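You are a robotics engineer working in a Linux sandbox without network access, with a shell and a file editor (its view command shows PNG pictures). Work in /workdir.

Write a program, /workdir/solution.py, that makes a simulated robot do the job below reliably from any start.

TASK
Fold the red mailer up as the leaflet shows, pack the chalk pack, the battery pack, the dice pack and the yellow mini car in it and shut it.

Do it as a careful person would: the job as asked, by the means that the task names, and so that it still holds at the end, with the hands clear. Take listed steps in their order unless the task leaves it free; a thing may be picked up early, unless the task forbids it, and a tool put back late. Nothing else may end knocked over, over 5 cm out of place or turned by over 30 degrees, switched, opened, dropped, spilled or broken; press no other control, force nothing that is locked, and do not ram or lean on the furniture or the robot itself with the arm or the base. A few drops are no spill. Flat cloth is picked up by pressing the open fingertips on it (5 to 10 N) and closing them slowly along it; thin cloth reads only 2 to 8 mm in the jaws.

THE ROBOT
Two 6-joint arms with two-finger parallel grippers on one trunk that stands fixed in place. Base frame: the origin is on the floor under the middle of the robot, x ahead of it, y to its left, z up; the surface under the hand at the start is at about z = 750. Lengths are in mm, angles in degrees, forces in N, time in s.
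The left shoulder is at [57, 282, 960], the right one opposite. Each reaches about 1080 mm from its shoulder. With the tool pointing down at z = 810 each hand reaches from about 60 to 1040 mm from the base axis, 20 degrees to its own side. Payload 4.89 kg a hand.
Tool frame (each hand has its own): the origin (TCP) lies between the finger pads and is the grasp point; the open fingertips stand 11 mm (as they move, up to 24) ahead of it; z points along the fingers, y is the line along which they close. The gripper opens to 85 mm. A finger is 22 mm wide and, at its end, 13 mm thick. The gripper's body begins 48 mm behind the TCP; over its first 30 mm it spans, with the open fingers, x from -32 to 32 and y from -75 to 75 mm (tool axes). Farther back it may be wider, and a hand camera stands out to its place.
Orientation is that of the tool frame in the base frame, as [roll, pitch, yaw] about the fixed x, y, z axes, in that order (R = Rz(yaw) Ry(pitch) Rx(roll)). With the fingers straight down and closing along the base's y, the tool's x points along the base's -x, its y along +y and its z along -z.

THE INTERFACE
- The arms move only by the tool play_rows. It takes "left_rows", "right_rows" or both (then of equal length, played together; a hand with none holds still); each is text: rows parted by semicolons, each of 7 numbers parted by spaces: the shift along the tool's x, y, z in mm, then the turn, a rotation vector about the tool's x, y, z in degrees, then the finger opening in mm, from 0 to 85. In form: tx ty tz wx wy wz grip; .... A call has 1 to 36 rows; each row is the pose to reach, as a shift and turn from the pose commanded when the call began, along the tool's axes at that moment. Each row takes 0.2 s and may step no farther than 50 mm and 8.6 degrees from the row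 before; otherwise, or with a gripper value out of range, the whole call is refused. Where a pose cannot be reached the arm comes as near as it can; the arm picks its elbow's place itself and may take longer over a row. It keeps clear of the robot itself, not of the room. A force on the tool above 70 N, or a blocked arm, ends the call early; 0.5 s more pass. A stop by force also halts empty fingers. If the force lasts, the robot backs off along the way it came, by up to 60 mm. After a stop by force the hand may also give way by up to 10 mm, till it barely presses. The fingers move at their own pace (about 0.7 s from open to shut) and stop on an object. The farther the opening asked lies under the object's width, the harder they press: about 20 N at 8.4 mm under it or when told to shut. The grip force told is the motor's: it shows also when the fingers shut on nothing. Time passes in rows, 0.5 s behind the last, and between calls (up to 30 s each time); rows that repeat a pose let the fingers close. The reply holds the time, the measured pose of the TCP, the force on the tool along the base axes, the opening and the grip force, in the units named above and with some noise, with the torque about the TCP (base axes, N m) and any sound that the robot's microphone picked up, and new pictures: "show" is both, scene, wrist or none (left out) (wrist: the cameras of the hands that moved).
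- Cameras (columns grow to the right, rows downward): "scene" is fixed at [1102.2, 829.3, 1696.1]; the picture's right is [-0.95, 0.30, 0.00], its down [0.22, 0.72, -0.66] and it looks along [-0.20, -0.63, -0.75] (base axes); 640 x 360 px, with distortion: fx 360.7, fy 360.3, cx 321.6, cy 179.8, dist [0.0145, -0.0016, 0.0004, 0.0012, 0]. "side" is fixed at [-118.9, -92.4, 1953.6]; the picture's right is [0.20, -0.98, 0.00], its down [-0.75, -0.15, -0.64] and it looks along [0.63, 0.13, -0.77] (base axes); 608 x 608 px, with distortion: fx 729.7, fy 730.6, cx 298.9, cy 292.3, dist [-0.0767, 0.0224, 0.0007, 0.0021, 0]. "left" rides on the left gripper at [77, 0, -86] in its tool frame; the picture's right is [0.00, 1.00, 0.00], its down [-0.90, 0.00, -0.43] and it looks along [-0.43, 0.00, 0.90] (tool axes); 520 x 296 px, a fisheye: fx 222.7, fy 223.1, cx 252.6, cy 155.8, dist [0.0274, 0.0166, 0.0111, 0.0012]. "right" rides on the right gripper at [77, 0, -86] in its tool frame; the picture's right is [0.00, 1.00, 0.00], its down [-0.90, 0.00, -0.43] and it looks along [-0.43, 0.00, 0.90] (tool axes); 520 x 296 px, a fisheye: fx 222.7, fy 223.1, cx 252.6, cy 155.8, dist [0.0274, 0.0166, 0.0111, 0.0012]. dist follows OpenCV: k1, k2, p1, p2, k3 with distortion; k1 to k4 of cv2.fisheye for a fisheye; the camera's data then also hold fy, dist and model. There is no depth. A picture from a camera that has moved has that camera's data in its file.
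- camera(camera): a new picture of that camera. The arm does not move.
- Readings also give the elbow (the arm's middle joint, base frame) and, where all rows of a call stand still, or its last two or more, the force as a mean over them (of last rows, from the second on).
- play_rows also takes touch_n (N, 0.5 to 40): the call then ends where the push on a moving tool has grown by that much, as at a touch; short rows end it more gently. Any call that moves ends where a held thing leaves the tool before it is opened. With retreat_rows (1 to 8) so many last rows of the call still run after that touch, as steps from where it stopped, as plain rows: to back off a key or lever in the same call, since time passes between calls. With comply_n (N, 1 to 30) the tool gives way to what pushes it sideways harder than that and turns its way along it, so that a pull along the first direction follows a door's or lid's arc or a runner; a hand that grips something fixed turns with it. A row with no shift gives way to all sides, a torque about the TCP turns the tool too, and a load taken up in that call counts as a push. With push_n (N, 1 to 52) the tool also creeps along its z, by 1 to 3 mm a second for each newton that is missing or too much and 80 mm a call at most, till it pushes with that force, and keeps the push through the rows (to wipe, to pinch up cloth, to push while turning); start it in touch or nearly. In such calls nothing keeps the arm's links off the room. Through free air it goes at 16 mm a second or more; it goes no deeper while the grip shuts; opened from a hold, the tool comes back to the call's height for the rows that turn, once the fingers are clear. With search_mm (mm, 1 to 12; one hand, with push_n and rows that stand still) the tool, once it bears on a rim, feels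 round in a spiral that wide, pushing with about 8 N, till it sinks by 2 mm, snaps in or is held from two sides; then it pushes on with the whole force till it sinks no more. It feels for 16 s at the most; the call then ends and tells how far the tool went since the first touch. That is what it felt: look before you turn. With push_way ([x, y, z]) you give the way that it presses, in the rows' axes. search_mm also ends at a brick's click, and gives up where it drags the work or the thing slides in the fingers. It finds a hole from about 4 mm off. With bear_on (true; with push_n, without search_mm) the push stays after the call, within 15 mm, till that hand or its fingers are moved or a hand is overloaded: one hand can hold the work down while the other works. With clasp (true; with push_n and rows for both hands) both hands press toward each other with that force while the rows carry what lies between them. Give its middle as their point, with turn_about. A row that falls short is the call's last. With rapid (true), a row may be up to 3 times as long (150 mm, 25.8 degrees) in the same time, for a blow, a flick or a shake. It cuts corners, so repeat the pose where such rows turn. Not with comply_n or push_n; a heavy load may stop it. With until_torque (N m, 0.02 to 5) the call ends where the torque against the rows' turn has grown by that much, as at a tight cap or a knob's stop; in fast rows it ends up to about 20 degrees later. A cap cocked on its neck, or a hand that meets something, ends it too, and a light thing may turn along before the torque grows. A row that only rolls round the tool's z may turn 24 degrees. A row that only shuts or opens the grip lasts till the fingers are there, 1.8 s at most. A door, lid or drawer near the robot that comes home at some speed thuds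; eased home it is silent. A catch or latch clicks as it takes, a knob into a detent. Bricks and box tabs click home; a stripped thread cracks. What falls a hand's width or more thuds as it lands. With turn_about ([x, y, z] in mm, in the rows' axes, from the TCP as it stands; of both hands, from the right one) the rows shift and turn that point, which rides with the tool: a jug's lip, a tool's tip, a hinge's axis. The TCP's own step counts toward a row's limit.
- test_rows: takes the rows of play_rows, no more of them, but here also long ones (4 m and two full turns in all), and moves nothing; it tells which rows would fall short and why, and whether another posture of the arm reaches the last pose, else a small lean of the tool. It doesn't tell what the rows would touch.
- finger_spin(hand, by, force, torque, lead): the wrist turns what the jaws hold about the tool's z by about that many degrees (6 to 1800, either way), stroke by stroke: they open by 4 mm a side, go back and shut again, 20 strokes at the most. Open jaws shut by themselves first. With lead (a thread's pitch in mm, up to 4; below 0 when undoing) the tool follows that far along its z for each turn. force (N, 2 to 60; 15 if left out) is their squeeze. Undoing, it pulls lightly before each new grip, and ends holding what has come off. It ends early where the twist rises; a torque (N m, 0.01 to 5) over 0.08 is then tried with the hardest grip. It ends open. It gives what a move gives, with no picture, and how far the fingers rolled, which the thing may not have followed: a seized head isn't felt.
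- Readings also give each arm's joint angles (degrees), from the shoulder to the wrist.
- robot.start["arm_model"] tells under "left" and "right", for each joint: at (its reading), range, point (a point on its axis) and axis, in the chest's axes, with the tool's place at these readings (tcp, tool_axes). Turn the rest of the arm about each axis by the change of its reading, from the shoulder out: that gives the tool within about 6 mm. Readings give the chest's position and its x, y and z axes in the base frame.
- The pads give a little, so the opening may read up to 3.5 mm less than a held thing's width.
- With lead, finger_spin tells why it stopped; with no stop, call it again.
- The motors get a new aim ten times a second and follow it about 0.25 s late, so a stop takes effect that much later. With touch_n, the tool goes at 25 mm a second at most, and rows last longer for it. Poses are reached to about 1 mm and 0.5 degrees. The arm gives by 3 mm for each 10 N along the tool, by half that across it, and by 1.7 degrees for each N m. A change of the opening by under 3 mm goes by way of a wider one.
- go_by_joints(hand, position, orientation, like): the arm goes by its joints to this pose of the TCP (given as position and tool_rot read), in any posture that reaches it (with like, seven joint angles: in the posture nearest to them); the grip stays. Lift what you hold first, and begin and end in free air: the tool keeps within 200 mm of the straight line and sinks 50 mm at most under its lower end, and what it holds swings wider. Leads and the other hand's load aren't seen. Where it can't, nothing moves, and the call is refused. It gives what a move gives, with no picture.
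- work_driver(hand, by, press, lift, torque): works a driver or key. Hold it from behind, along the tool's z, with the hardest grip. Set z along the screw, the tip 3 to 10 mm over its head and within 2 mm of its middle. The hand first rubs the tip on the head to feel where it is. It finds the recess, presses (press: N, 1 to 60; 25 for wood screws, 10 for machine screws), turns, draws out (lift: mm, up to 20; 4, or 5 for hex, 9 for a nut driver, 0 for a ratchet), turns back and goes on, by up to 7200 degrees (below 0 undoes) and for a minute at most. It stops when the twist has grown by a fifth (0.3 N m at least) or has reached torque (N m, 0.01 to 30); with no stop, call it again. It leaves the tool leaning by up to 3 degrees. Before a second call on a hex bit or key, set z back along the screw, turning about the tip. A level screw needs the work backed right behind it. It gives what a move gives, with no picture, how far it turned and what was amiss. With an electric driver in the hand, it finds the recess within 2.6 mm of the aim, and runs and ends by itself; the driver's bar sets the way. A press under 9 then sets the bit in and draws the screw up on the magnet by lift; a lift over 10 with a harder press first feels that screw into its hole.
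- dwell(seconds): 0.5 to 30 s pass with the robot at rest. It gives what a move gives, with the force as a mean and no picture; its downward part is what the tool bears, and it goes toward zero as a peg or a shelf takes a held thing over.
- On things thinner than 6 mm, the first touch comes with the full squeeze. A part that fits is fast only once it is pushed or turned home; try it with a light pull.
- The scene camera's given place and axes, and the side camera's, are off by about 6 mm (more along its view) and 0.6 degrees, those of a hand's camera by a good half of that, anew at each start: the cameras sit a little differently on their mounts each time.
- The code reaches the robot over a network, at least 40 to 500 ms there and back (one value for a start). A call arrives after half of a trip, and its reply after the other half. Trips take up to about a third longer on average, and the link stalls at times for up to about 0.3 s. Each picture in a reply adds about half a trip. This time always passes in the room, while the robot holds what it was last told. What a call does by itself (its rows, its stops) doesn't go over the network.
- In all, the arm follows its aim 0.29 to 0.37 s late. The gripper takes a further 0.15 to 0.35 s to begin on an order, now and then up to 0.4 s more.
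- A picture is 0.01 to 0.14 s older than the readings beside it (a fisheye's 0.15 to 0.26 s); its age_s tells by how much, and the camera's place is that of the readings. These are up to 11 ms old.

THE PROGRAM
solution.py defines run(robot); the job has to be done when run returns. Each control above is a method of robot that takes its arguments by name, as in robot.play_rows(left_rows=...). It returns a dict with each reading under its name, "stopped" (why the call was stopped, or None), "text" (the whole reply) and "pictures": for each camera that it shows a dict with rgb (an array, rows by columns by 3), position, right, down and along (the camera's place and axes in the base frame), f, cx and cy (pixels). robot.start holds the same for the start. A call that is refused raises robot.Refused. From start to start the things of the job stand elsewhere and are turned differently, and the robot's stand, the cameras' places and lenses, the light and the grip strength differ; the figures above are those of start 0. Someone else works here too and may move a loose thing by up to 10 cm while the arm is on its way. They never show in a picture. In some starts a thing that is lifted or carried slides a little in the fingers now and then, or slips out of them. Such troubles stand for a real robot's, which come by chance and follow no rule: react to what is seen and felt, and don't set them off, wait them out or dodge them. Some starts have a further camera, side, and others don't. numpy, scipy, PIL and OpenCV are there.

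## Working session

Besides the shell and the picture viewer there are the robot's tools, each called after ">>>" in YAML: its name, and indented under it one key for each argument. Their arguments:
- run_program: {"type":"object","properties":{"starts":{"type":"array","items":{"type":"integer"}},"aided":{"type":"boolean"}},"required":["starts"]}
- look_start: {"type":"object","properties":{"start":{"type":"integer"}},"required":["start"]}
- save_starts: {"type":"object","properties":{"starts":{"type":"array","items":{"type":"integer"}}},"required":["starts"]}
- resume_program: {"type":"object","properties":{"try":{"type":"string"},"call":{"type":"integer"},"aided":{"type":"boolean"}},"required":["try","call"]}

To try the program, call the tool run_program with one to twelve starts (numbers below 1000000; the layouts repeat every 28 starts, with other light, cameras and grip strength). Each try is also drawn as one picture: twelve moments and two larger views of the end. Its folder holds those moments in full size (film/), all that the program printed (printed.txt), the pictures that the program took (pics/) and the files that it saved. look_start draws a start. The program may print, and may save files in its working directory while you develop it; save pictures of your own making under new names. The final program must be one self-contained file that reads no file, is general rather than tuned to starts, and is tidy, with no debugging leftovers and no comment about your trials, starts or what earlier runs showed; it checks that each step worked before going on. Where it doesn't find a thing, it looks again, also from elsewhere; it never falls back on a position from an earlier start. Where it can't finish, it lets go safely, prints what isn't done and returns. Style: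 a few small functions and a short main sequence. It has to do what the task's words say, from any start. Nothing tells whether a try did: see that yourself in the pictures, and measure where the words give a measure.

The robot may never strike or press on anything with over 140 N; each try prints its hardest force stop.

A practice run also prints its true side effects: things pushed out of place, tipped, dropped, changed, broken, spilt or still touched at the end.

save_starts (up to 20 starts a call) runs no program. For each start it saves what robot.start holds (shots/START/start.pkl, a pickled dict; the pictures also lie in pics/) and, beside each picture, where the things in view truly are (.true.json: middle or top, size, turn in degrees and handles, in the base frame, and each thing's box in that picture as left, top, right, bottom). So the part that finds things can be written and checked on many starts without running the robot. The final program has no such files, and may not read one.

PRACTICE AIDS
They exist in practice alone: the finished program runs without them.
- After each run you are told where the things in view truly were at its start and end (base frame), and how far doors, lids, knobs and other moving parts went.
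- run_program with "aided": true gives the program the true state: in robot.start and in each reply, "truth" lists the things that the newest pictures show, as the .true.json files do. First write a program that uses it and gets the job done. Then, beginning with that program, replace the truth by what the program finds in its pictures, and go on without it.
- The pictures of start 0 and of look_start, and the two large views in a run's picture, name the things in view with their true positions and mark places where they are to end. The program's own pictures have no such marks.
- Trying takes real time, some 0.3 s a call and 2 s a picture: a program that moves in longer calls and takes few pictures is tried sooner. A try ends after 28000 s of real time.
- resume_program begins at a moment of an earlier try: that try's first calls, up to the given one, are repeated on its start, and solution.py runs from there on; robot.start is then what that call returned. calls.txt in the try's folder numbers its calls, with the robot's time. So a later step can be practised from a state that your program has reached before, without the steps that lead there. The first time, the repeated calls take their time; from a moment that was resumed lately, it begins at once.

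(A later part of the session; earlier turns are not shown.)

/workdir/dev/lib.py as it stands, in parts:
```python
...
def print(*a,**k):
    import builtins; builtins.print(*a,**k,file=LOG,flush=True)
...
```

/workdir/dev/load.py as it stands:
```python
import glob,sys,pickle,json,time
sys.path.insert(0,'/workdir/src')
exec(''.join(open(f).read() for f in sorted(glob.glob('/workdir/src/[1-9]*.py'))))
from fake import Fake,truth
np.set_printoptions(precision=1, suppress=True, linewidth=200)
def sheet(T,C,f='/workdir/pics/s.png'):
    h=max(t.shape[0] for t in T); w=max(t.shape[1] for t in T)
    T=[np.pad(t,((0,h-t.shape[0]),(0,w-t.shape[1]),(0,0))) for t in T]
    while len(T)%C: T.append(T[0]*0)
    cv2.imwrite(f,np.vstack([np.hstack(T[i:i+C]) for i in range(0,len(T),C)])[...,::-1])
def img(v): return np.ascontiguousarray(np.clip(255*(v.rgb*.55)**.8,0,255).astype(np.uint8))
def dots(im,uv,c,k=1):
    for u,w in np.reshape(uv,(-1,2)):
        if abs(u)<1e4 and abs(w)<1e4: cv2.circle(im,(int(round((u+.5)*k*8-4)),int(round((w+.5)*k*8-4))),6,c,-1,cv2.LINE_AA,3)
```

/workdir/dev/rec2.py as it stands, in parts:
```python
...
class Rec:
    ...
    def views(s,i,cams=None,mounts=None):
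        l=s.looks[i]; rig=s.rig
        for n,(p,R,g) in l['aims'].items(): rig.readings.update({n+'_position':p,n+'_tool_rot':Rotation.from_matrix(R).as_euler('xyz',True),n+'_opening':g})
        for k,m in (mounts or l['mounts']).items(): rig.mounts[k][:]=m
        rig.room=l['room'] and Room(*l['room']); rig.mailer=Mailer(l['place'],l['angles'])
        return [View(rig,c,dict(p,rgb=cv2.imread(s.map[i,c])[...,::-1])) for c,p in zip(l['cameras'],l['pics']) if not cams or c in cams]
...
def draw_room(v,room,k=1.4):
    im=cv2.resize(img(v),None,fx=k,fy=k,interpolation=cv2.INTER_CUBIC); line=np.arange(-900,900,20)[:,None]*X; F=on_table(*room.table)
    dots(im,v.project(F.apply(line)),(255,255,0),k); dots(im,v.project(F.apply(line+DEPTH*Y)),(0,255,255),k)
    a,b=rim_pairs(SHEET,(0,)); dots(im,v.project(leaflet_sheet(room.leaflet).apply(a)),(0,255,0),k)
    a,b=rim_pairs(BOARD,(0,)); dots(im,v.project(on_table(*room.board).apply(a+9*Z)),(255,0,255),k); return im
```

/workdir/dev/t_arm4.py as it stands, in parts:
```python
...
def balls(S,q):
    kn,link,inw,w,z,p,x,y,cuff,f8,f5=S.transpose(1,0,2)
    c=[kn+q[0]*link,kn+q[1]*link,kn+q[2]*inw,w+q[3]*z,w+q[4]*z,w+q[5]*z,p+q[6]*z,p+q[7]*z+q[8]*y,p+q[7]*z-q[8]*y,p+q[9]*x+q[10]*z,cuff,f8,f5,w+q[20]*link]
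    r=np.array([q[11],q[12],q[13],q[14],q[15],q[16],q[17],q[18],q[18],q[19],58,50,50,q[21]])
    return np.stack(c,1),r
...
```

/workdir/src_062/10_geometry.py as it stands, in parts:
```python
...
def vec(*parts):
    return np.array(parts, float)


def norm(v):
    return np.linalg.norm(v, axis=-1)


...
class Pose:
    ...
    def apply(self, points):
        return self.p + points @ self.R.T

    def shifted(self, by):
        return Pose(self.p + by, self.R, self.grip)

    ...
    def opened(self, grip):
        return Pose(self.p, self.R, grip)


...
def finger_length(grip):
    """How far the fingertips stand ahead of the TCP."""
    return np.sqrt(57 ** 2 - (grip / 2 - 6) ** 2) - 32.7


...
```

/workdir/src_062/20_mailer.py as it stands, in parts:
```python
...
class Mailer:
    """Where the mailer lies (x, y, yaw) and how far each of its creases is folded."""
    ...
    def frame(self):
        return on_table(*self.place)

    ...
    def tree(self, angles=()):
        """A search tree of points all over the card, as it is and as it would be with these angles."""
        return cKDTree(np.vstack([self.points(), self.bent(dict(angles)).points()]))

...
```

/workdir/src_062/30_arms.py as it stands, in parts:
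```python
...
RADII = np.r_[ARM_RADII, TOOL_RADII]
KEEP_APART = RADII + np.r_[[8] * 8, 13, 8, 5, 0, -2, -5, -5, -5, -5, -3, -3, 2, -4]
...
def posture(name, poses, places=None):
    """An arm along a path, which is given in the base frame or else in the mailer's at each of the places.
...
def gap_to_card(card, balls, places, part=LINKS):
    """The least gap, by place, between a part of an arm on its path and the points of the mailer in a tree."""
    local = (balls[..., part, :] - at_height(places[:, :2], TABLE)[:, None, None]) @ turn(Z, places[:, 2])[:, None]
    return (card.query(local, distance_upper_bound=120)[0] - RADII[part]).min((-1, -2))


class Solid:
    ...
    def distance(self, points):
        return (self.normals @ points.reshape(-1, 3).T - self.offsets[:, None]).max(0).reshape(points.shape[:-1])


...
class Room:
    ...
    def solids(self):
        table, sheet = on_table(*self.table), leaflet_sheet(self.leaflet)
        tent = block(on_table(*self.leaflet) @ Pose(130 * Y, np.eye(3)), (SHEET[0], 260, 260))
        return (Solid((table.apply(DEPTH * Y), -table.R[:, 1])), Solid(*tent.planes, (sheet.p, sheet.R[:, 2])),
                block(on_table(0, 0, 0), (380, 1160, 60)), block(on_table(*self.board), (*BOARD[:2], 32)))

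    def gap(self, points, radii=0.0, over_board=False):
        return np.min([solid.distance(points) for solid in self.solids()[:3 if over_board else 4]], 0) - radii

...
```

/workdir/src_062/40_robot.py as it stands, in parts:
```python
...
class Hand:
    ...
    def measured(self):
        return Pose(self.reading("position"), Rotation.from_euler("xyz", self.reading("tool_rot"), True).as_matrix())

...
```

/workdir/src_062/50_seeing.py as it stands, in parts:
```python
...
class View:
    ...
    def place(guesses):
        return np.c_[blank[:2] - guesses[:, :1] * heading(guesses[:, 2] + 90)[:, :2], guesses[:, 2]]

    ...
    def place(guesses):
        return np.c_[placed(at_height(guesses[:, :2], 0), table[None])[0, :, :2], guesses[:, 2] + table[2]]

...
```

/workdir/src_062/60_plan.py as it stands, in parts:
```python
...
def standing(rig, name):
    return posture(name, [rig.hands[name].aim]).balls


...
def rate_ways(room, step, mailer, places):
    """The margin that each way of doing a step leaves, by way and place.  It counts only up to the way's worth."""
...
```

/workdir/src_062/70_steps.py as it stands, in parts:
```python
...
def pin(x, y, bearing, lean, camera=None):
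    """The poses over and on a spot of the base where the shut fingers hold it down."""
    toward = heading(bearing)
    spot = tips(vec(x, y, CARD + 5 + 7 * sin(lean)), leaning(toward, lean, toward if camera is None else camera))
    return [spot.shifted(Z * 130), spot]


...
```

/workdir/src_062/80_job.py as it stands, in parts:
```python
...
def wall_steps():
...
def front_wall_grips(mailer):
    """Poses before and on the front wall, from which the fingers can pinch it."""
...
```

```bash
cd /workdir; ./T.sh 062_start86 650 676 220; cat src/dev.py; cat dev/rec2.py | head -60
```

```text
653 1596 go_to_first:1078 L [-21.7 -69. 359.3] F[-0.6 -0.6 0.2] g85.1 *R [217.3 121.4 278.9] F[0.3 0.3 0.1] g85.1 
654 1602 hover:1575 *L [295.9 -90.7 102.3] F[0. 0.3 0.9] g53.6 R [217.3 121.4 278.8] F[ 0.5 0.1 -0.6] g85.1 
657 1605 hover:1578 *L [297. -89.4 46.2] F[ 0.5 -0.1 0.5] g53.6 R [217.3 121.3 278.8] F[ 0.3 0.3 -0.1] g85.1 
660 1607 take:1605 *L [297.3 -90. 44.9] F[-0.6 0.7 -1.1] g53.6 R [217.3 121.4 278.8] F[-0.6 -0.4 0.3] g85.1 
661 1610 take:1606 *L [295.8 -89.9 8.7] F[-0. 0.8 1.2] g53.6 R [217.4 121.4 278.8] F[ 0.1 -0.7 0. ] g85.1 
662 1613 take:1610 *L [296.4 -90.8 12.7] F[-0.5 0.5 0.7] g33.2 R [217.3 121.4 278.8] F[-1.1 -0.3 0. ] g85.1 
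663 1614 attempt:1803 *L [295.5 -89. 107. ] F[-0.6 0.2 -0.7] g33.2 R [217.2 121.3 278.7] F[0.8 0. 0.5] g85.1 
664 1618 put_in:1633 *L [-28.9 0. 115.2] F[ 0.4 -0.3 -0.6] g32.7 R [217.2 121.3 278.8] F[ 0.5 0.3 -0.2] g85.1 
665 1619 put_in:1633 *L [-28.6 3.1 110.9] F[-0.9 0.4 -0.9] g32.7 R [217.3 121.3 278.8] F[ 0.2 -0.2 -0.6] g85.1 
670 1623 put_back:1620 *L [ 1.4 3.6 171.4] F[ 0.6 -0.6 -0.1] g32.7 R [254.8 107.3 278.7] F[-0.2 0.7 0.7] g85.1 
671 1627 put_back:1621 *L [ 320.4 -106.4 70. ] F[-0.4 0.2 -0.5] g32.7 R [254.8 107.4 278.8] F[-0.3 0.7 0.3] g85.1 
672 1631 put_back:1622 *L [ 320.4 -107.5 15.5] F[0.1 0.8 1.2] g32.7 R [254.8 107.4 278.8] F[0.6 0.1 0.4] g85.1 
673 1633 put_back:1623 *L [ 320.4 -107.6 17.4] F[ 0.1 -0. 0. ] g46.8 R [254.8 107.4 278.8] F[-0.5 0.2 -0.2] g85.1 
674 1636 back_out:547 *L [ 318.9 -108.5 173.4] F[ 0.5 -0.7 -0.7] g47.4 R [254.8 107.3 278.8] F[ 0.6 -0.1 -0.7] g85.1 
675 1640 go_to_first:1078 *L [-22.1 -71.9 358. ] F[0.2 0.5 0.8] g85.1 R [254.7 107.3 278.8] F[ 0.1 -0.2 0.4] g85.1 
676 1641 go_to_first:1078 *L [-17.8 -70.7 360.2] F[-0.6 -0.1 0.5] g85.1 R [254.8 107.3 278.8] F[ 0.4 0.3 -0.1] g85.1 

# ================================================================ development overlay
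import builtins, pickle, traceback
np.set_printoptions(precision=1, suppress=True, linewidth=200)
LOG, TR = open('log.txt', 'w'), open('trace.txt', 'w')
def log(*a, **k): builtins.print(*a, **k, file=LOG, flush=True)
TRUTH = {}
_call = Rig.call
NCALL = [0]
def _traced(self, control, **a):
    r = _call(self, control, **a); NCALL[0] += 1
    for t in r.get('truth') or []: TRUTH[t['name']] = t
    if 'left_wrist_force' in r:
        import sys
        f = sys._getframe(1); names = []
        while f:
            if f.f_code.co_name not in ('play', 'move', 'arrive', 'travel', 'grip', 'press', 'wait', 'ease_off'): names.append('%s:%d' % (f.f_code.co_name, f.f_lineno)); break
            f = f.f_back
        F = self.mailer.frame; s = '%d %.0f %s' % (NCALL[0], r['time_s'], names[0])
        for h in self.hands.values():
            m = F.inverse() @ h.measured(); tip = m.p + m.R[:, 2] * finger_length(min(85, h.opening))
            s += ' %s%s %s F%s g%.1f' % ('*' if h.name + '_rows' in a else '', h.name[0].upper(), tip, F.R.T @ h.reading('wrist_force'), h.opening)
        notes = [l[:160] for l in r['text'].split('\n') if not l.startswith(('time_s', 'left_', 'right_', 'chest', 'stops so', 'hardest')) and 'joints allow' not in l and 'changed by as much' not in l and l.strip()]
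        TR.write(re.sub(r' +', ' ', s) + ' ' + ' | '.join(notes) + '\n'); TR.flush()
    return r
Rig.call = _traced
def short(angles): return ' '.join('%s=%.0f' % (''.join(w[0] for w in k.split()), v) for k, v in angles.items() if abs(v) > 1.5)
def true_mailer():
    t = TRUTH['red mailer']
    return Mailer([*t['centre'][:2], t['yaw']], {n: TRUTH['red mailer ' + n]['now'] for n in list(PANELS)[1:] if 'red mailer ' + n in TRUTH})

REC = []
def snap(self):
    for c in ('scene', 'side') + HANDS:
        try: self.rig.call('camera', camera=c)
        except Exception: pass
    if 'red mailer' in TRUTH: m = true_mailer(); log('  snap', NCALL[0], m.place, short({k: v for k, v in m.angles.items() if 'lid' in k or 'tuck' in k or k == 'front wall'}))
Hand.snap = snap; Rehearsal.snap = Rehearsal.nothing
_shoot = shoot
def shoot(rig, cameras=CAMERAS):
    v = _shoot(rig, cameras)
    REC.append(dict(call=NCALL[0], cameras=list(cameras), aims={n: (h.measured().p, h.measured().R, h.opening) for n, h in rig.hands.items()}, truth=dict(TRUTH), place=rig.mailer.place.copy(), angles=dict(rig.mailer.angles), mounts={k: m.copy() for k, m in rig.mounts.items()}, room=rig.room and (rig.room.table, rig.room.leaflet, rig.room.board), pics=[{k: x for k, x in w.lens.items() if k != 'rgb'} for w in v]))
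    pickle.dump(REC, open('looks.pkl', 'wb'))
    return v
_measure = measure
def measure(rig, views, expected):
    import sys, time
    t0 = time.process_time(); share = _measure(rig, views, expected); m = rig.mailer
    s = '  %s #%d c%d %s sh%.2f %.0fs %s' % (sys._getframe(2).f_code.co_name if sys._getframe(1).f_code.co_name == 'look' else 'survey', len(REC) - 1, NCALL[0], m.place.round(), share, time.process_time() - t0, short({k: m.angles[k] for k in expected}))
    if 'red mailer' in TRUTH:
        t = true_mailer(); e = m.place - t.place; e[2] = wrap(e[2])
        s += ' ERR %s' % e + (' tilt %s' % TRUTH['red mailer']['tilt'] if TRUTH['red mailer']['tilt'] else '') + ' TRUE ' + short({k: v + 1e-3 * 0 for k, v in t.angles.items() if k in expected or abs(v - m.angles[k]) > 7})
    log(re.sub(r' +', ' ', s)); return share
_search = search
def search(rig, name, good):
    spots = _search(rig, name, good); p = spots[good]; t = TRUTH.get(good.name)
    log('  search #%d' % (len(REC) - 1), good.name, p.p[:2].round(), 'in box', rig.mailer.frame.inverse().apply(p.p)[:2].round(), t and ('ERR %s %.0f' % (p.p[:2] - t['centre'][:2], wrap(2 * (atan(p.R[1, 0], p.R[0, 0]) - t['yaw'])) / 2))); return spots
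_shift = shift_for_room
def shift_for_room(*a):
    s = _shift(*a)
    if s is not None: log('  SHIFT', s)
    return s
def _logged(cls):
    f = cls.attempt
    def attempt(self, rig, way):
        log(self.title.upper(), 'way', self.ways.index(way), way.hand, 'c%d t%.0f' % (NCALL[0], rig.readings['time_s']))
        try: f(self, rig, way)
        except Trouble as e: log('  TROUBLE', e, 'c%d' % NCALL[0]); raise
        finally:
            if rig.heard.strip(): log('  ', rig.heard.strip())
    cls.attempt = attempt
_logged(Step); _logged(Packing); _logged(Pressing)
_move = move_mailer
def move_mailer(rig, steps, *a):
    log('MOVE c%d t%.0f' % (NCALL[0], rig.readings['time_s']))
    try: _move(rig, steps, *a)
    except Trouble as e: log('  TROUBLE', e); raise
    log('  to', rig.mailer.place)
_can = Hand.can_follow
def can_follow(self, path):
    ok = _can(self, path)
    if not ok: log('  veto', self.name, 'c%d' % NCALL[0])
    return ok
Hand.can_follow = can_follow
_run = run
def run(robot):
    try: _run(robot)
    except Exception: log(traceback.format_exc()); print('CRASH')
    import resource; log('END cpu %.0f mem %.0f' % (resource.getrusage(0).ru_utime, resource.getrusage(0).ru_maxrss / 1e3))
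from load import *
import os
class Rec:
    def __init__(s,run):
        s.dir=f'/workdir/runs/{run}'; s.looks=pickle.load(open(s.dir+'/looks.pkl','rb')); s.start=int(run.split('start')[1])
        View.sights.clear(); View.casts.clear(); s.rig=Rig(Fake(s.start if os.path.exists(f'/workdir/shots/{s.start}') else s.start%28))
        s.files={}
        for f in glob.glob(s.dir+'/pics/*.json'):
            if 'true' in f: continue
            j=json.load(open(f)); c=f[:-5].split('_')[-1]; s.files.setdefault(c,[]).append((int(os.path.basename(f).split('_')[0]),f[:-5]+'.png',j))
        for c in s.files: s.files[c].sort(key=lambda t:t[0])
        s.map={}; pos={c:1 for c in s.files}
        for i,l in enumerate(s.looks):
            for c,p in zip(l['cameras'],l['pics']):
                k=pos[c]
                while k<len(s.files[c]) and not(np.allclose(s.files[c][k][2]['position'],p['position'],atol=.06) and abs(s.files[c][k][2].get('age_s',0)-p.get('age_s',0))<.006): k+=1
                if k<len(s.files[c]): s.map[i,c]=s.files[c][k][1]; pos[c]=k+1
        for i,l in enumerate(s.looks):
            if l['cameras']==list(CAMERAS) and (i,'left') in s.map:
                n=int(os.path.basename(s.map[i,'left']).split('_')[0]); s.map[i,'scene']=[f for k,f,_ in s.files['scene'] if k<=n][-1]
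        s.views(0)
    def views(s,i,cams=None,mounts=None):
        l=s.looks[i]; rig=s.rig
        for n,(p,R,g) in l['aims'].items(): rig.readings.update({n+'_position':p,n+'_tool_rot':Rotation.from_matrix(R).as_euler('xyz',True),n+'_opening':g})
        for k,m in (mounts or l['mounts']).items(): rig.mounts[k][:]=m
        rig.room=l['room'] and Room(*l['room']); rig.mailer=Mailer(l['place'],l['angles'])
        return [View(rig,c,dict(p,rgb=cv2.imread(s.map[i,c])[...,::-1])) for c,p in zip(l['cameras'],l['pics']) if not cams or c in cams]
    def true(s,i):
        T=s.looks[i]['truth']; t=T['red mailer']
        return Mailer([*t['centre'][:2],t['yaw']],{n:T['red mailer '+n]['now'] for n in CREASES if 'red mailer '+n in T})
def overlay(v,m,k=1.4,reach=4):
    im=img(v); im[v.card==0]=im[v.card==0]*.6+np.array([0,0,90]); im=cv2.resize(im,None,fx=k,fy=k,interpolation=cv2.INTER_CUBIC)
    F=faces_toward(v,m)
    for n in PANELS: dots(im,v.project(F[n].apply(RIMS[n][0][::2])),(255,255,255),k)
    p,_,e,_,_=outline_errors(v,m,reach); dots(im,v.project(p[abs(e)<1.5]),(0,255,0),k); dots(im,v.project(p[abs(e)>=1.5]),(255,255,0),k); return im
def draw_room(v,room,k=1.4):
    im=cv2.resize(img(v),None,fx=k,fy=k,interpolation=cv2.INTER_CUBIC); line=np.arange(-900,900,20)[:,None]*X; F=on_table(*room.table)
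    dots(im,v.project(F.apply(line)),(255,255,0),k); dots(im,v.project(F.apply(line+DEPTH*Y)),(0,255,255),k)
    a,b=rim_pairs(SHEET,(0,)); dots(im,v.project(leaflet_sheet(room.leaflet).apply(a)),(0,255,0),k)
    a,b=rim_pairs(BOARD,(0,)); dots(im,v.project(on_table(*room.board).apply(a+9*Z)),(255,0,255),k); return im
```

```bash
cd /workdir; cat runs/062_start98/printed.txt | tail -30; ls runs/062_start98/film; grep -c "" runs/062_start98/trace.txt; grep -l "leant" runs/06*/trace.txt runs/059*/trace.txt | while read f; do echo $f; grep "leant" $f | cut -c1-60,100-260 | head -4; done; grep -c "PACK" runs/06*/log.txt | head -0; grep -A1 "^PACK" runs/06*/log.txt | grep -v search | grep TROUBLE | cut -c1-150; grep "^pack" runs/06*/printed.txt runs/059*/printed.txt | cut -c1-150
cat > /tmp/t5.py <<'E'
from load import *
L=pickle.load(open('/workdir/runs/062_start98/looks.pkl','rb'))
last=None
for i,l in enumerate(L):
    t=l['truth'].get('goods board')
    if t:
        c=np.r_[t['centre'][:2],t['yaw']]
        if last is None or abs(c-last).max()>2: print(i,l['call'],c.round(),l['room'] and [np.round(a) for a in l['room']]); last=c
print([ (k,np.round(v['centre'])) for k,v in L[-1]['truth'].items() if 'mailer' not in k])
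E
cd dev; OMP_NUM_THREADS=1 PYTHONPATH=.:$PYTHONPATH python /tmp/t5.py
```

```text
raise the front wall: the mailer has moved
raise the front wall: the mailer has moved
raise the front wall: no clear way for the right hand
raise the front wall: no clear way for the right hand
raise the front wall: no clear way for the right hand
raise the front wall: the left arm was stopped: stopped in row 2 (right hand): the force on the tool passed its limit at 70 N (the readings are from after the stop); the commanded pose is now the measured one
raise the front wall: the left hand fell short
fold the back wall: the left arm was stopped: stopped in row 4 (left hand): the arm was blocked (hand on something outside); the commanded pose is now the measured one
pack the chalk pack: the chalk pack has slipped out
pack the yellow mini car: the yellow mini car has slipped out
The mailer is folded, packed and shut.
00_0s.png
01_381s.png
02_909s.png
03_1189s.png
04_1413s.png
05_1564s.png
06_1756s.png
07_1960s.png
08_2121s.png
09_2211s.png
10_2309s.png
11_2352s.png
695
runs/062_start98/trace.txt
345 769 carry:1935 *L [-18.4 260.8 93.4] F[-0.7 -0.2 -0.4] g.1] g85.4 the left wrist leant on something, up to 53 N | stopped in row 30 (left hand): the arm was blocked; the commanded pose is now the measured one
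347 772 back_out:547 *L [-11.7 -85.9 104.5] F[ 0.5 0.1 -0.1]. ] g85.4 the left wrist leant on something, up to 24 N | stopped in row 4 (left hand): the arm was blocked (hand on something outside); the commanded pose is no
348 777 go_to_first:1078 *L [ 23. 130.5 360.2] F[-0.9 0.5 -0-0.1 -0.3] g85.4 the left wrist leant on something, up to 8 N
428 981 bear_down:524 *L [70.8 19.2 4.5] F[-9.7 -0.8 38.8] g -0.6] g85.2 the left forearm leant on something, up to 6 N
runs/061_start26/printed.txt:pack the yellow mini car: the yellow mini car has slipped out
runs/061_start85/printed.txt:pack the chalk pack: the chalk pack has slipped out
runs/062_start86/printed.txt:pack the chalk pack: the mailer has moved
runs/062_start86/printed.txt:pack the chalk pack: the mailer has moved
runs/062_start86/printed.txt:pack the chalk pack: the mailer has moved
runs/062_start87/printed.txt:pack the yellow mini car: the yellow mini car has slipped out
runs/062_start91/printed.txt:pack the yellow mini car: the yellow mini car has slipped out
runs/062_start93/printed.txt:pack the yellow mini car: no clear way for the left hand
runs/062_start98/printed.txt:pack the chalk pack: the chalk pack has slipped out
runs/062_start98/printed.txt:pack the yellow mini car: the yellow mini car has slipped out
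runs/059_start26/printed.txt:pack the battery pack: the battery pack has slipped out
runs/059_start26/printed.txt:pack the battery pack: something is in the way of the fingers
runs/059_start26/printed.txt:pack the battery pack: something is in the way of the fingers
runs/059_start26/printed.txt:pack the battery pack: something is in the way of the fingers
runs/059_start26/printed.txt:pack the battery pack: something is in the way of the fingers
runs/059_start26/printed.txt:pack the battery pack: something is in the way of the fingers
runs/059_start26/printed.txt:pack the battery pack: the left hand fell short
runs/059_start26/printed.txt:pack the battery pack: the left hand fell short
runs/059_start26/printed.txt:pack the battery pack: the left hand fell short
runs/059_start26/printed.txt:pack the battery pack: the left hand fell short
runs/059_start26/printed.txt:pack the battery pack: the left hand fell short
1 9 [564. 178.  75.] [array([194., 424., -90.]), array([511., 901., -96.]), array([ 564.,  179., -106.])]
47 359 [562. 114.  95.] [array([205., 436., -90.]), array([505., 919., -95.]), array([563., 116., -84.])]
[('chalk pack', array([547., 500., 761.])), ('battery pack', array([536., 469., 761.])), ('dice pack', array([524., 447., 762.])), ('yellow mini car', array([513., 407., 763.])), ('goods board', array([562., 114., 754.]))]
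```

View /workdir/runs/062_start98/film.png

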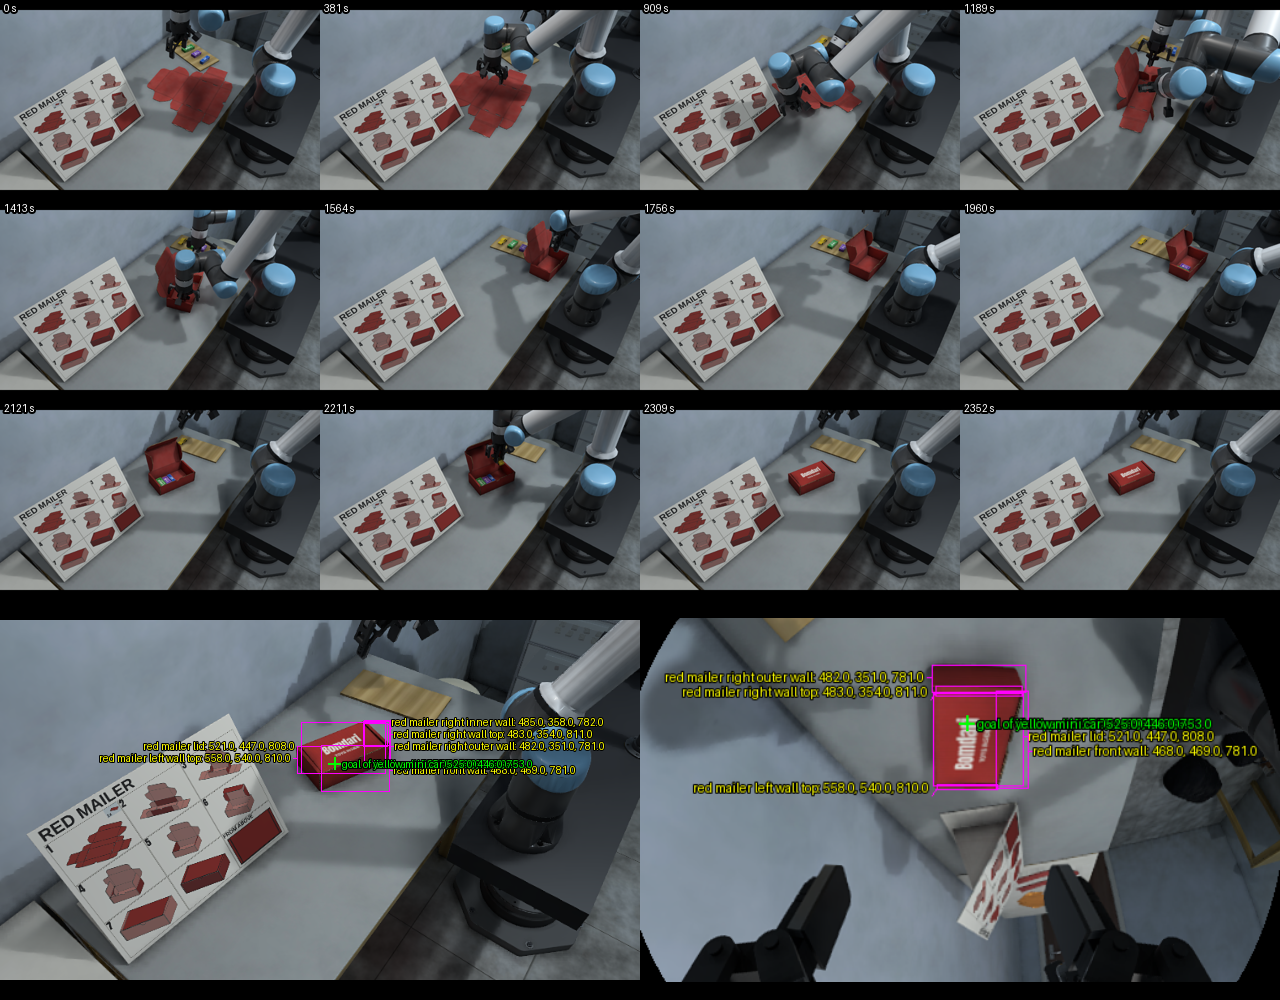

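```bash
cd /workdir; sed -n 343,349p runs/062_start98/calls.txt | cut -c1-200; cat > /tmp/t5.py <<'E'
from rec2 import *
r=Rec('062_start98')
v=r.views(45); rig=r.rig
m=Mailer((451,387,68),rig.mailer.angles)
G=front_wall_grips(m)
for k,(b,g) in enumerate(G):
    if abs(g.apply(vec(0,0,finger_length(0)))[0]+20)<3 and b.p[0]>0:
        pose=m.frame@g.shifted(Z*70); a=posture('left',[pose]); print(k,pose.p,a.slack)
        B=a.balls[0,0]
        for b_,r_ in zip(B,RADII): print(b_.round(),r_,[round(float(s.distance(b_[None])[0]-r_)) for s in rig.room.solids()])
for i in (0,5,20,45,46,60,90): 
    l=r.looks[i]; print(i,l['room'] and [np.round(a) for a in l['room']])
import glob
for run in sorted(glob.glob('/workdir/runs/0[56]*_start*/looks.pkl')):
    s=int(run.split('start')[1].split('/')[0])
    if s%28 in (2,11,12,14):
        L=pickle.load(open(run,'rb')); print(run.split('/')[3],[np.round(a,1) for a in L[-1]['room'][:2]])
ims=[draw_room(x,rig.room) for x in r.views(46)]
sheet(ims)
E
cd dev; OMP_NUM_THREADS=1 PYTHONPATH=.:$PYTHONPATH python /tmp/t5.py
```

```text
343 455.6 s test_rows
344 455.8 s test_rows
345 456.1 s test_rows
346 461.1 s play_rows
347 462.3 s dwell
348 462.5 s camera
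349 462.9 s camera
3 [532.4 346.2 858.3] [[230.3]]
[ 87. 285. 960.] 84.0 [634, 377, 66, 254]
[ 208.  309. 1133.] 62.0 [535, 363, 261, 289]
[ 330.  333. 1305.] 62.0 [413, 328, 433, 461]
[ 303.  468. 1305.] 62.0 [440, 353, 433, 461]
[ 399.  485. 1240.] 50.0 [356, 251, 380, 408]
[ 479.  500. 1185.] 50.0 [276, 160, 325, 353]
[ 559.  514. 1131.] 50.0 [196, 138, 319, 299]
[ 623.  525. 1087.] 58.0 [124, 113, 375, 247]
[ 636.  398. 1102.] 46.0 [123, 250, 400, 274]
[ 667.  404. 1063.] 46.0 [92, 241, 431, 235]
[ 724.  418. 1021.] 48.0 [33, 219, 486, 191]
[688. 405. 990.] 44.0 [73, 241, 454, 164]
[651. 391. 959.] 42.0 [112, 260, 419, 135]
[520. 344. 854.] 11.0 [275, 350, 319, 61]
[526. 341. 847.] 11.0 [268, 352, 325, 58]
[537. 355. 878.] 16.0 [252, 332, 331, 80]
[554. 348. 861.] 16.0 [235, 338, 348, 67]
[559. 377. 929.] 34.0 [212, 291, 335, 113]
[611. 356. 877.] 34.0 [160, 307, 387, 72]
[620. 379. 933.] 42.0 [143, 274, 388, 109]
[600. 300. 944.] 24.0 [181, 373, 386, 138]
0 None
5 [array([194., 424., -90.]), array([511., 901., -96.]), array([ 564.,  179., -106.])]
20 [array([205., 436., -90.]), array([505., 919., -95.]), array([ 561.,  183., -106.])]
45 [array([205., 436., -90.]), array([505., 919., -95.]), array([ 564.,  181., -106.])]
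46 [array([205., 436., -90.]), array([505., 919., -95.]), array([ 564.,  181., -106.])]
60 [array([205., 436., -90.]), array([505., 919., -95.]), array([558., 118., -85.])]
90 [array([205., 436., -90.]), array([505., 919., -95.]), array([564., 116., -85.])]
055_start11 [array([204.8, 505.8, -90. ]), array([544.7, 980.5, -92.3])]
055_start12 [array([204.9, 515.2, -90. ]), array([547.3, 966. , -83.7])]
055_start30 [array([199.2, 570.1, -89.3]), array([515.5, 989.9, -92.4])]
058_start14 [array([204.9, 436.1, -90. ]), array([510.3, 924. , -97.8])]
058_start39 [array([204.8, 506.3, -90. ]), array([545. , 978.2, -93.1])]
058_start40 [array([204.6, 514.6, -90. ]), array([549.8, 962.7, -83. ])]
058_start58 [array([205.2, 571. , -89.9]), array([523.2, 998.2, -92.2])]
059_start67 [array([200.9, 506.3, -89.6]), array([540.3, 988.6, -92.7])]
059_start68 [array([204.8, 515.2, -90. ]), array([545.1, 973.5, -84.6])]
061_start67 [array([200.1, 507. , -89.9]), array([539.6, 984.7, -92.3])]
061_start68 [array([202.8, 515.9, -90.3]), array([545. , 970.3, -84.1])]
062_start114 [array([199.8, 570. , -89.9]), array([515.2, 989.1, -93. ])]
062_start126 [array([204.7, 436.9, -90. ]), array([512.7, 922.2, -95.4])]
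062_start86 [array([204.6, 569.1, -90. ]), array([ 523. , 1001.3,  -94.6])]
062_start95 [array([204.8, 505.5, -90. ]), array([544.4, 983.1, -93.1])]
062_start96 [array([205.1, 514.7, -90. ]), array([547.5, 968.2, -83.7])]
062_start98 [array([205.1, 436. , -90. ]), array([504.8, 918.8, -95.4])]
  File "/tmp/t5.py", line 19, in <module>
    sheet(ims)
    ~~~~~^^^^^
TypeError: sheet() missing 1 required positional argument: 'C'
```

```bash
cd /workdir; grep -n "def sheet" -A6 dev/load.py; cat > /tmp/t5.py <<'E'
from rec2 import *
r=Rec('062_start98')
ims=[]
for i in (46,43,45):
    vs=r.views(i); ims+=[draw_room(x,r.rig.room,1.2) for x in vs if x is not vs[0] or i==46]
sheet(ims[:6],2)
E
cd dev; OMP_NUM_THREADS=1 PYTHONPATH=.:$PYTHONPATH python /tmp/t5.py; ls pics/s.png
```

```text
6:def sheet(T,C,f='/workdir/pics/s.png'):
7-    h=max(t.shape[0] for t in T); w=max(t.shape[1] for t in T)
8-    T=[np.pad(t,((0,h-t.shape[0]),(0,w-t.shape[1]),(0,0))) for t in T]
9-    while len(T)%C: T.append(T[0]*0)
10-    cv2.imwrite(f,np.vstack([np.hstack(T[i:i+C]) for i in range(0,len(T),C)])[...,::-1])
11-def img(v): return np.ascontiguousarray(np.clip(255*(v.rgb*.55)**.8,0,255).astype(np.uint8))
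12-def dots(im,uv,c,k=1):ls: cannot access 'pics/s.png': No such file or directory
```

View /workdir/pics/s.png

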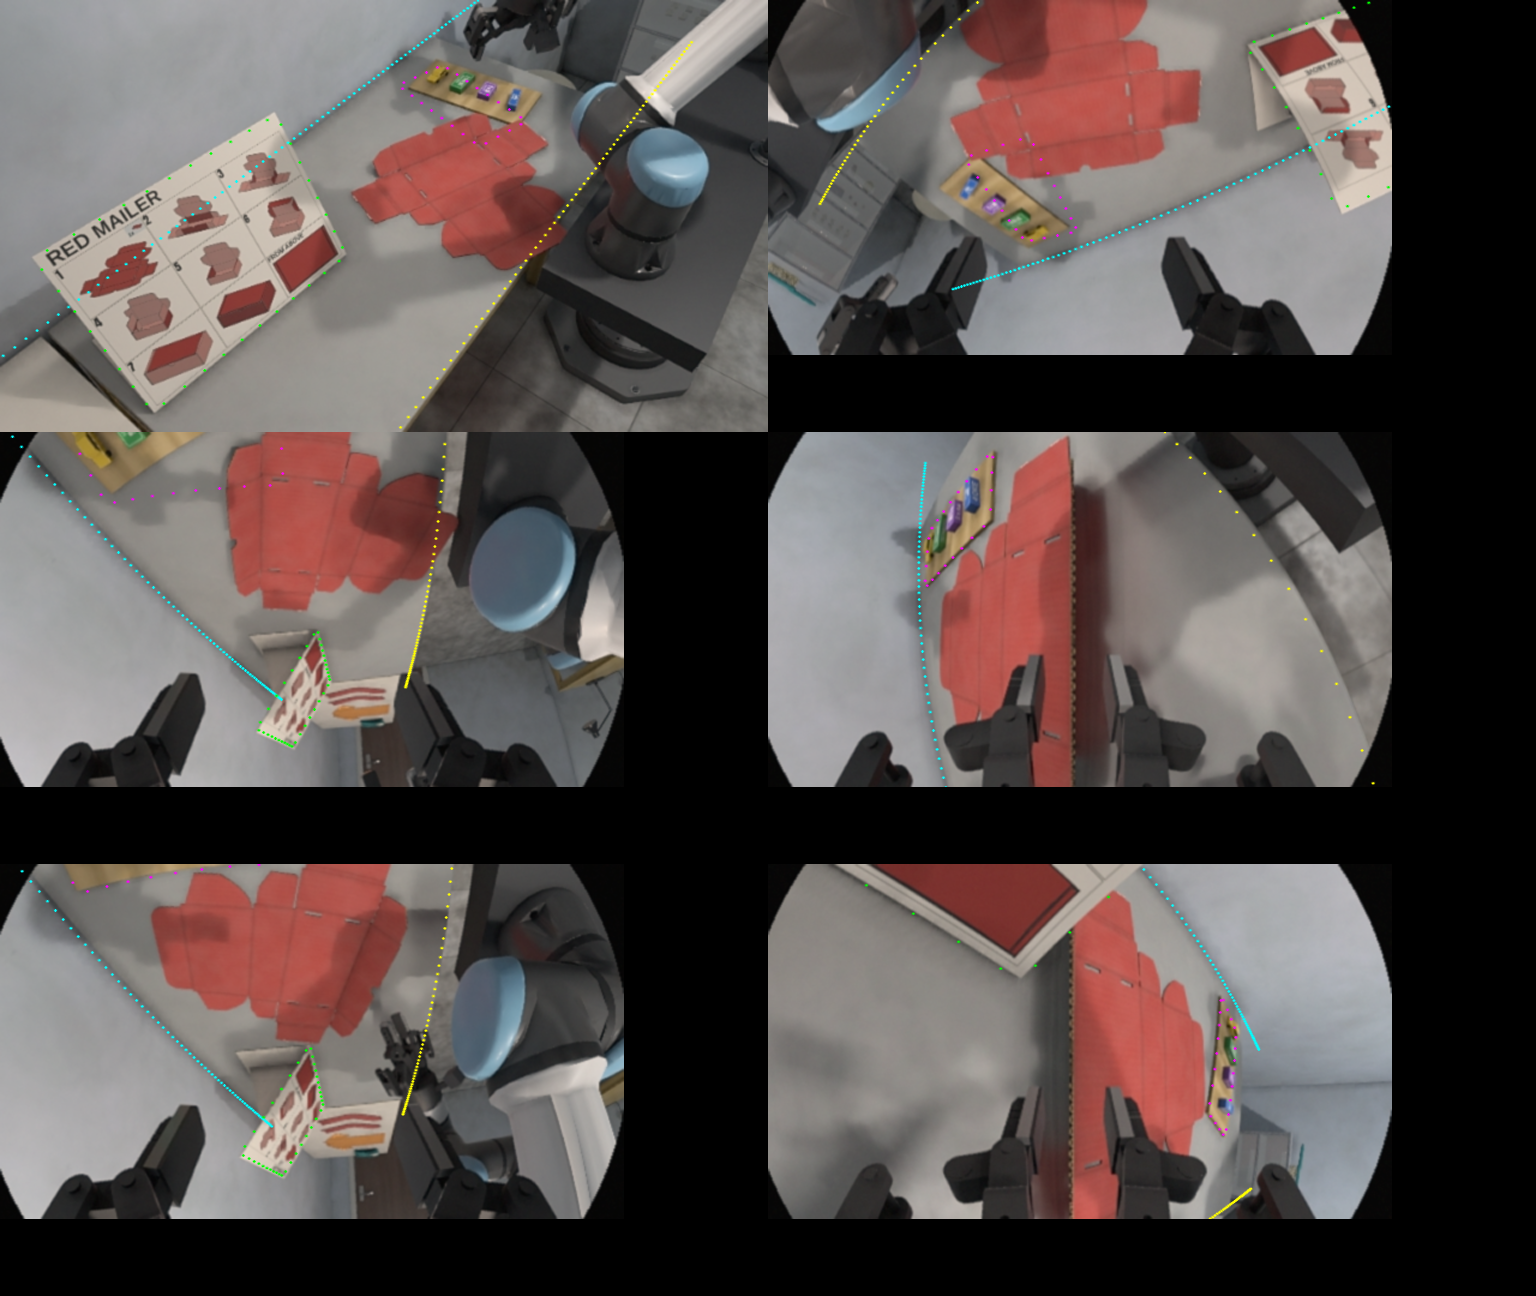

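```bash
cd /workdir; cat > /tmp/t5.py <<'E'
from rec2 import *
for run,i in (('062_start86',25),('062_start126',42),('062_start98',54)):
    r=Rec(run); v=r.views(i); rig=r.rig
    for h in rig.hands.values(): h.aim=h.measured().opened(h.opening)
    print(run,rig.mailer.place.round())
    for aside,lean in ((102,30),(98,42),(90,42),(100,36),(102,20)):
        P=pin(70,18,90-aside,lean,-Y); a=posture('left',[rig.mailer.frame@P[-1]])
        B=a.balls[0,0]; O=standing(rig,'right')[0,0]
        D=norm(B[:,None]-O[None])-KEEP_APART[:,None]-KEEP_APART
        S=norm(B[:,None]-B[None])-RADII[:,None]-RADII
        print(aside,lean,'slack',a.slack.round(),'other',D.min().round(),np.unravel_index(D.argmin(),D.shape),'self',S[:8,11:].min().round(),np.unravel_index(S[:8,11:].argmin(),S[:8,11:].shape),'room',rig.room.gap(B,RADII).min().round(), 'card',gap_to_card(rig.mailer.tree(),a.balls,rig.mailer.place[None]).round())
        if lean==42 and aside==98: print(B.round()[[0,2,3,7,8,9,10,12,20]]); print(O.round()[[0,2,3,7,8,9,10,12,20]])
    st=wall_steps()[2]; print(rate_ways(rig.room,st,rig.mailer,rig.mailer.place[None])[:,0].round())
E
cd dev; OMP_NUM_THREADS=1 PYTHONPATH=.:$PYTHONPATH python /tmp/t5.py; grep -h "would meet" ../runs/06*/trace.txt ../runs/059*/trace.txt | sed -E 's/^[0-9]+ [0-9]+ ([a-z_]+):.*would meet ([^;]*);.*/\1 \2/' | sort | uniq -c
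```

```text
062_start86 [449. 430. -19.]
102 30 slack [[196.]] other 44.0 (np.int64(8), np.int64(14)) self 55.0 (np.int64(7), np.int64(0)) room 47.0 card [13.]
98 42 slack [[198.]] other 34.0 (np.int64(2), np.int64(11)) self 54.0 (np.int64(7), np.int64(0)) room 36.0 card [15.]
[[  73.  283.  960.]
 [ 327.  307. 1300.]
 [ 314.  444. 1300.]
 [ 589.  463. 1021.]
 [ 585.  335. 1033.]
 [ 625.  339. 1002.]
 [ 692.  338.  975.]
 [ 632.  368.  901.]
 [ 560.  319.  842.]]
[[ -45. -330.  960.]
 [  73. -193. 1344.]
 [ 178. -282. 1344.]
 [ 418.   10. 1241.]
 [ 311.   79. 1231.]
 [ 339.  112. 1256.]
 [ 376.  148. 1307.]
 [ 390.  199. 1223.]
 [ 384.  173. 1121.]]
90 42 slack [[200.]] other 39.0 (np.int64(2), np.int64(12)) self 55.0 (np.int64(7), np.int64(0)) room 41.0 card [17.]
100 36 slack [[205.]] other 48.0 (np.int64(2), np.int64(11)) self 54.0 (np.int64(7), np.int64(0)) room 42.0 card [11.]
102 20 slack [[166.]] other 36.0 (np.int64(8), np.int64(14)) self 57.0 (np.int64(7), np.int64(0)) room 47.0 card [17.]
[-100.  -17. -100.  -14.  -18.  -61.  -18.  -90.  -53.  -32.  -46.  -56. -100.  -14. -100.   13.]
062_start126 [462. 397. -16.]
102 30 slack [[210.]] other 59.0 (np.int64(8), np.int64(14)) self 56.0 (np.int64(7), np.int64(0)) room 47.0 card [13.]
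98 42 slack [[199.]] other 49.0 (np.int64(2), np.int64(12)) self 55.0 (np.int64(7), np.int64(0)) room 36.0 card [22.]
[[  68.  282.  960.]
 [ 333.  297. 1291.]
 [ 326.  435. 1291.]
 [ 611.  444. 1022.]
 [ 602.  316. 1035.]
 [ 641.  319. 1004.]
 [ 708.  316.  975.]
 [ 647.  344.  901.]
 [ 577.  291.  842.]]
[[ -41. -326.  960.]
 [  66. -210. 1355.]
 [ 167. -304. 1355.]
 [ 418.  -24. 1244.]
 [ 313.   50. 1234.]
 [ 343.   82. 1259.]
 [ 382.  116. 1310.]
 [ 396.  167. 1225.]
 [ 389.  141. 1123.]]
90 42 slack [[201.]] other 53.0 (np.int64(2), np.int64(19)) self 57.0 (np.int64(7), np.int64(0)) room 39.0 card [24.]
100 36 slack [[207.]] other 65.0 (np.int64(2), np.int64(11)) self 55.0 (np.int64(7), np.int64(0)) room 42.0 card [15.]
102 20 slack [[179.]] other 50.0 (np.int64(8), np.int64(14)) self 58.0 (np.int64(7), np.int64(0)) room 56.0 card [18.]
[-100.  -19. -100.  -19.  -20.  -58.  -20. -155.  -40.  -30.  -30.  -63. -100.    4. -100.   13.]
062_start98 [473. 425. -11.]
102 30 slack [[213.]] other 67.0 (np.int64(2), np.int64(11)) self 56.0 (np.int64(7), np.int64(0)) room 66.0 card [13.]
98 42 slack [[200.]] other 40.0 (np.int64(2), np.int64(12)) self 55.0 (np.int64(7), np.int64(0)) room 31.0 card [23.]
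[[  78.  283.  960.]
 [ 348.  319. 1286.]
 [ 330.  456. 1286.]
 [ 619.  487. 1023.]
 [ 620.  359. 1035.]
 [ 659.  364. 1004.]
 [ 726.  366.  975.]
 [ 663.  388.  901.]
 [ 598.  330.  842.]]
[[ -43. -328.  960.]
 [  81. -190. 1343.]
 [ 183. -282. 1343.]
 [ 431.    5. 1243.]
 [ 325.   77. 1233.]
 [ 354.  109. 1258.]
 [ 392.  145. 1309.]
 [ 406.  196. 1224.]
 [ 399.  169. 1122.]]
90 42 slack [[201.]] other 44.0 (np.int64(2), np.int64(19)) self 57.0 (np.int64(7), np.int64(0)) room 24.0 card [26.]
100 36 slack [[208.]] other 54.0 (np.int64(2), np.int64(11)) self 56.0 (np.int64(7), np.int64(0)) room 55.0 card [16.]
102 20 slack [[186.]] other 56.0 (np.int64(8), np.int64(14)) self 58.0 (np.int64(7), np.int64(0)) room 66.0 card [18.]
[-100.   -7. -100.   -7.   -9.  -50.   -9.  -80.  -81.  -32.  -67.  -65. -100.   13. -123.   13.]
     13 attempt the other arm
      5 back_out the other arm
      5 bear_down the robot's body
      1 carry the robot's body
      1 nip the robot's body
```

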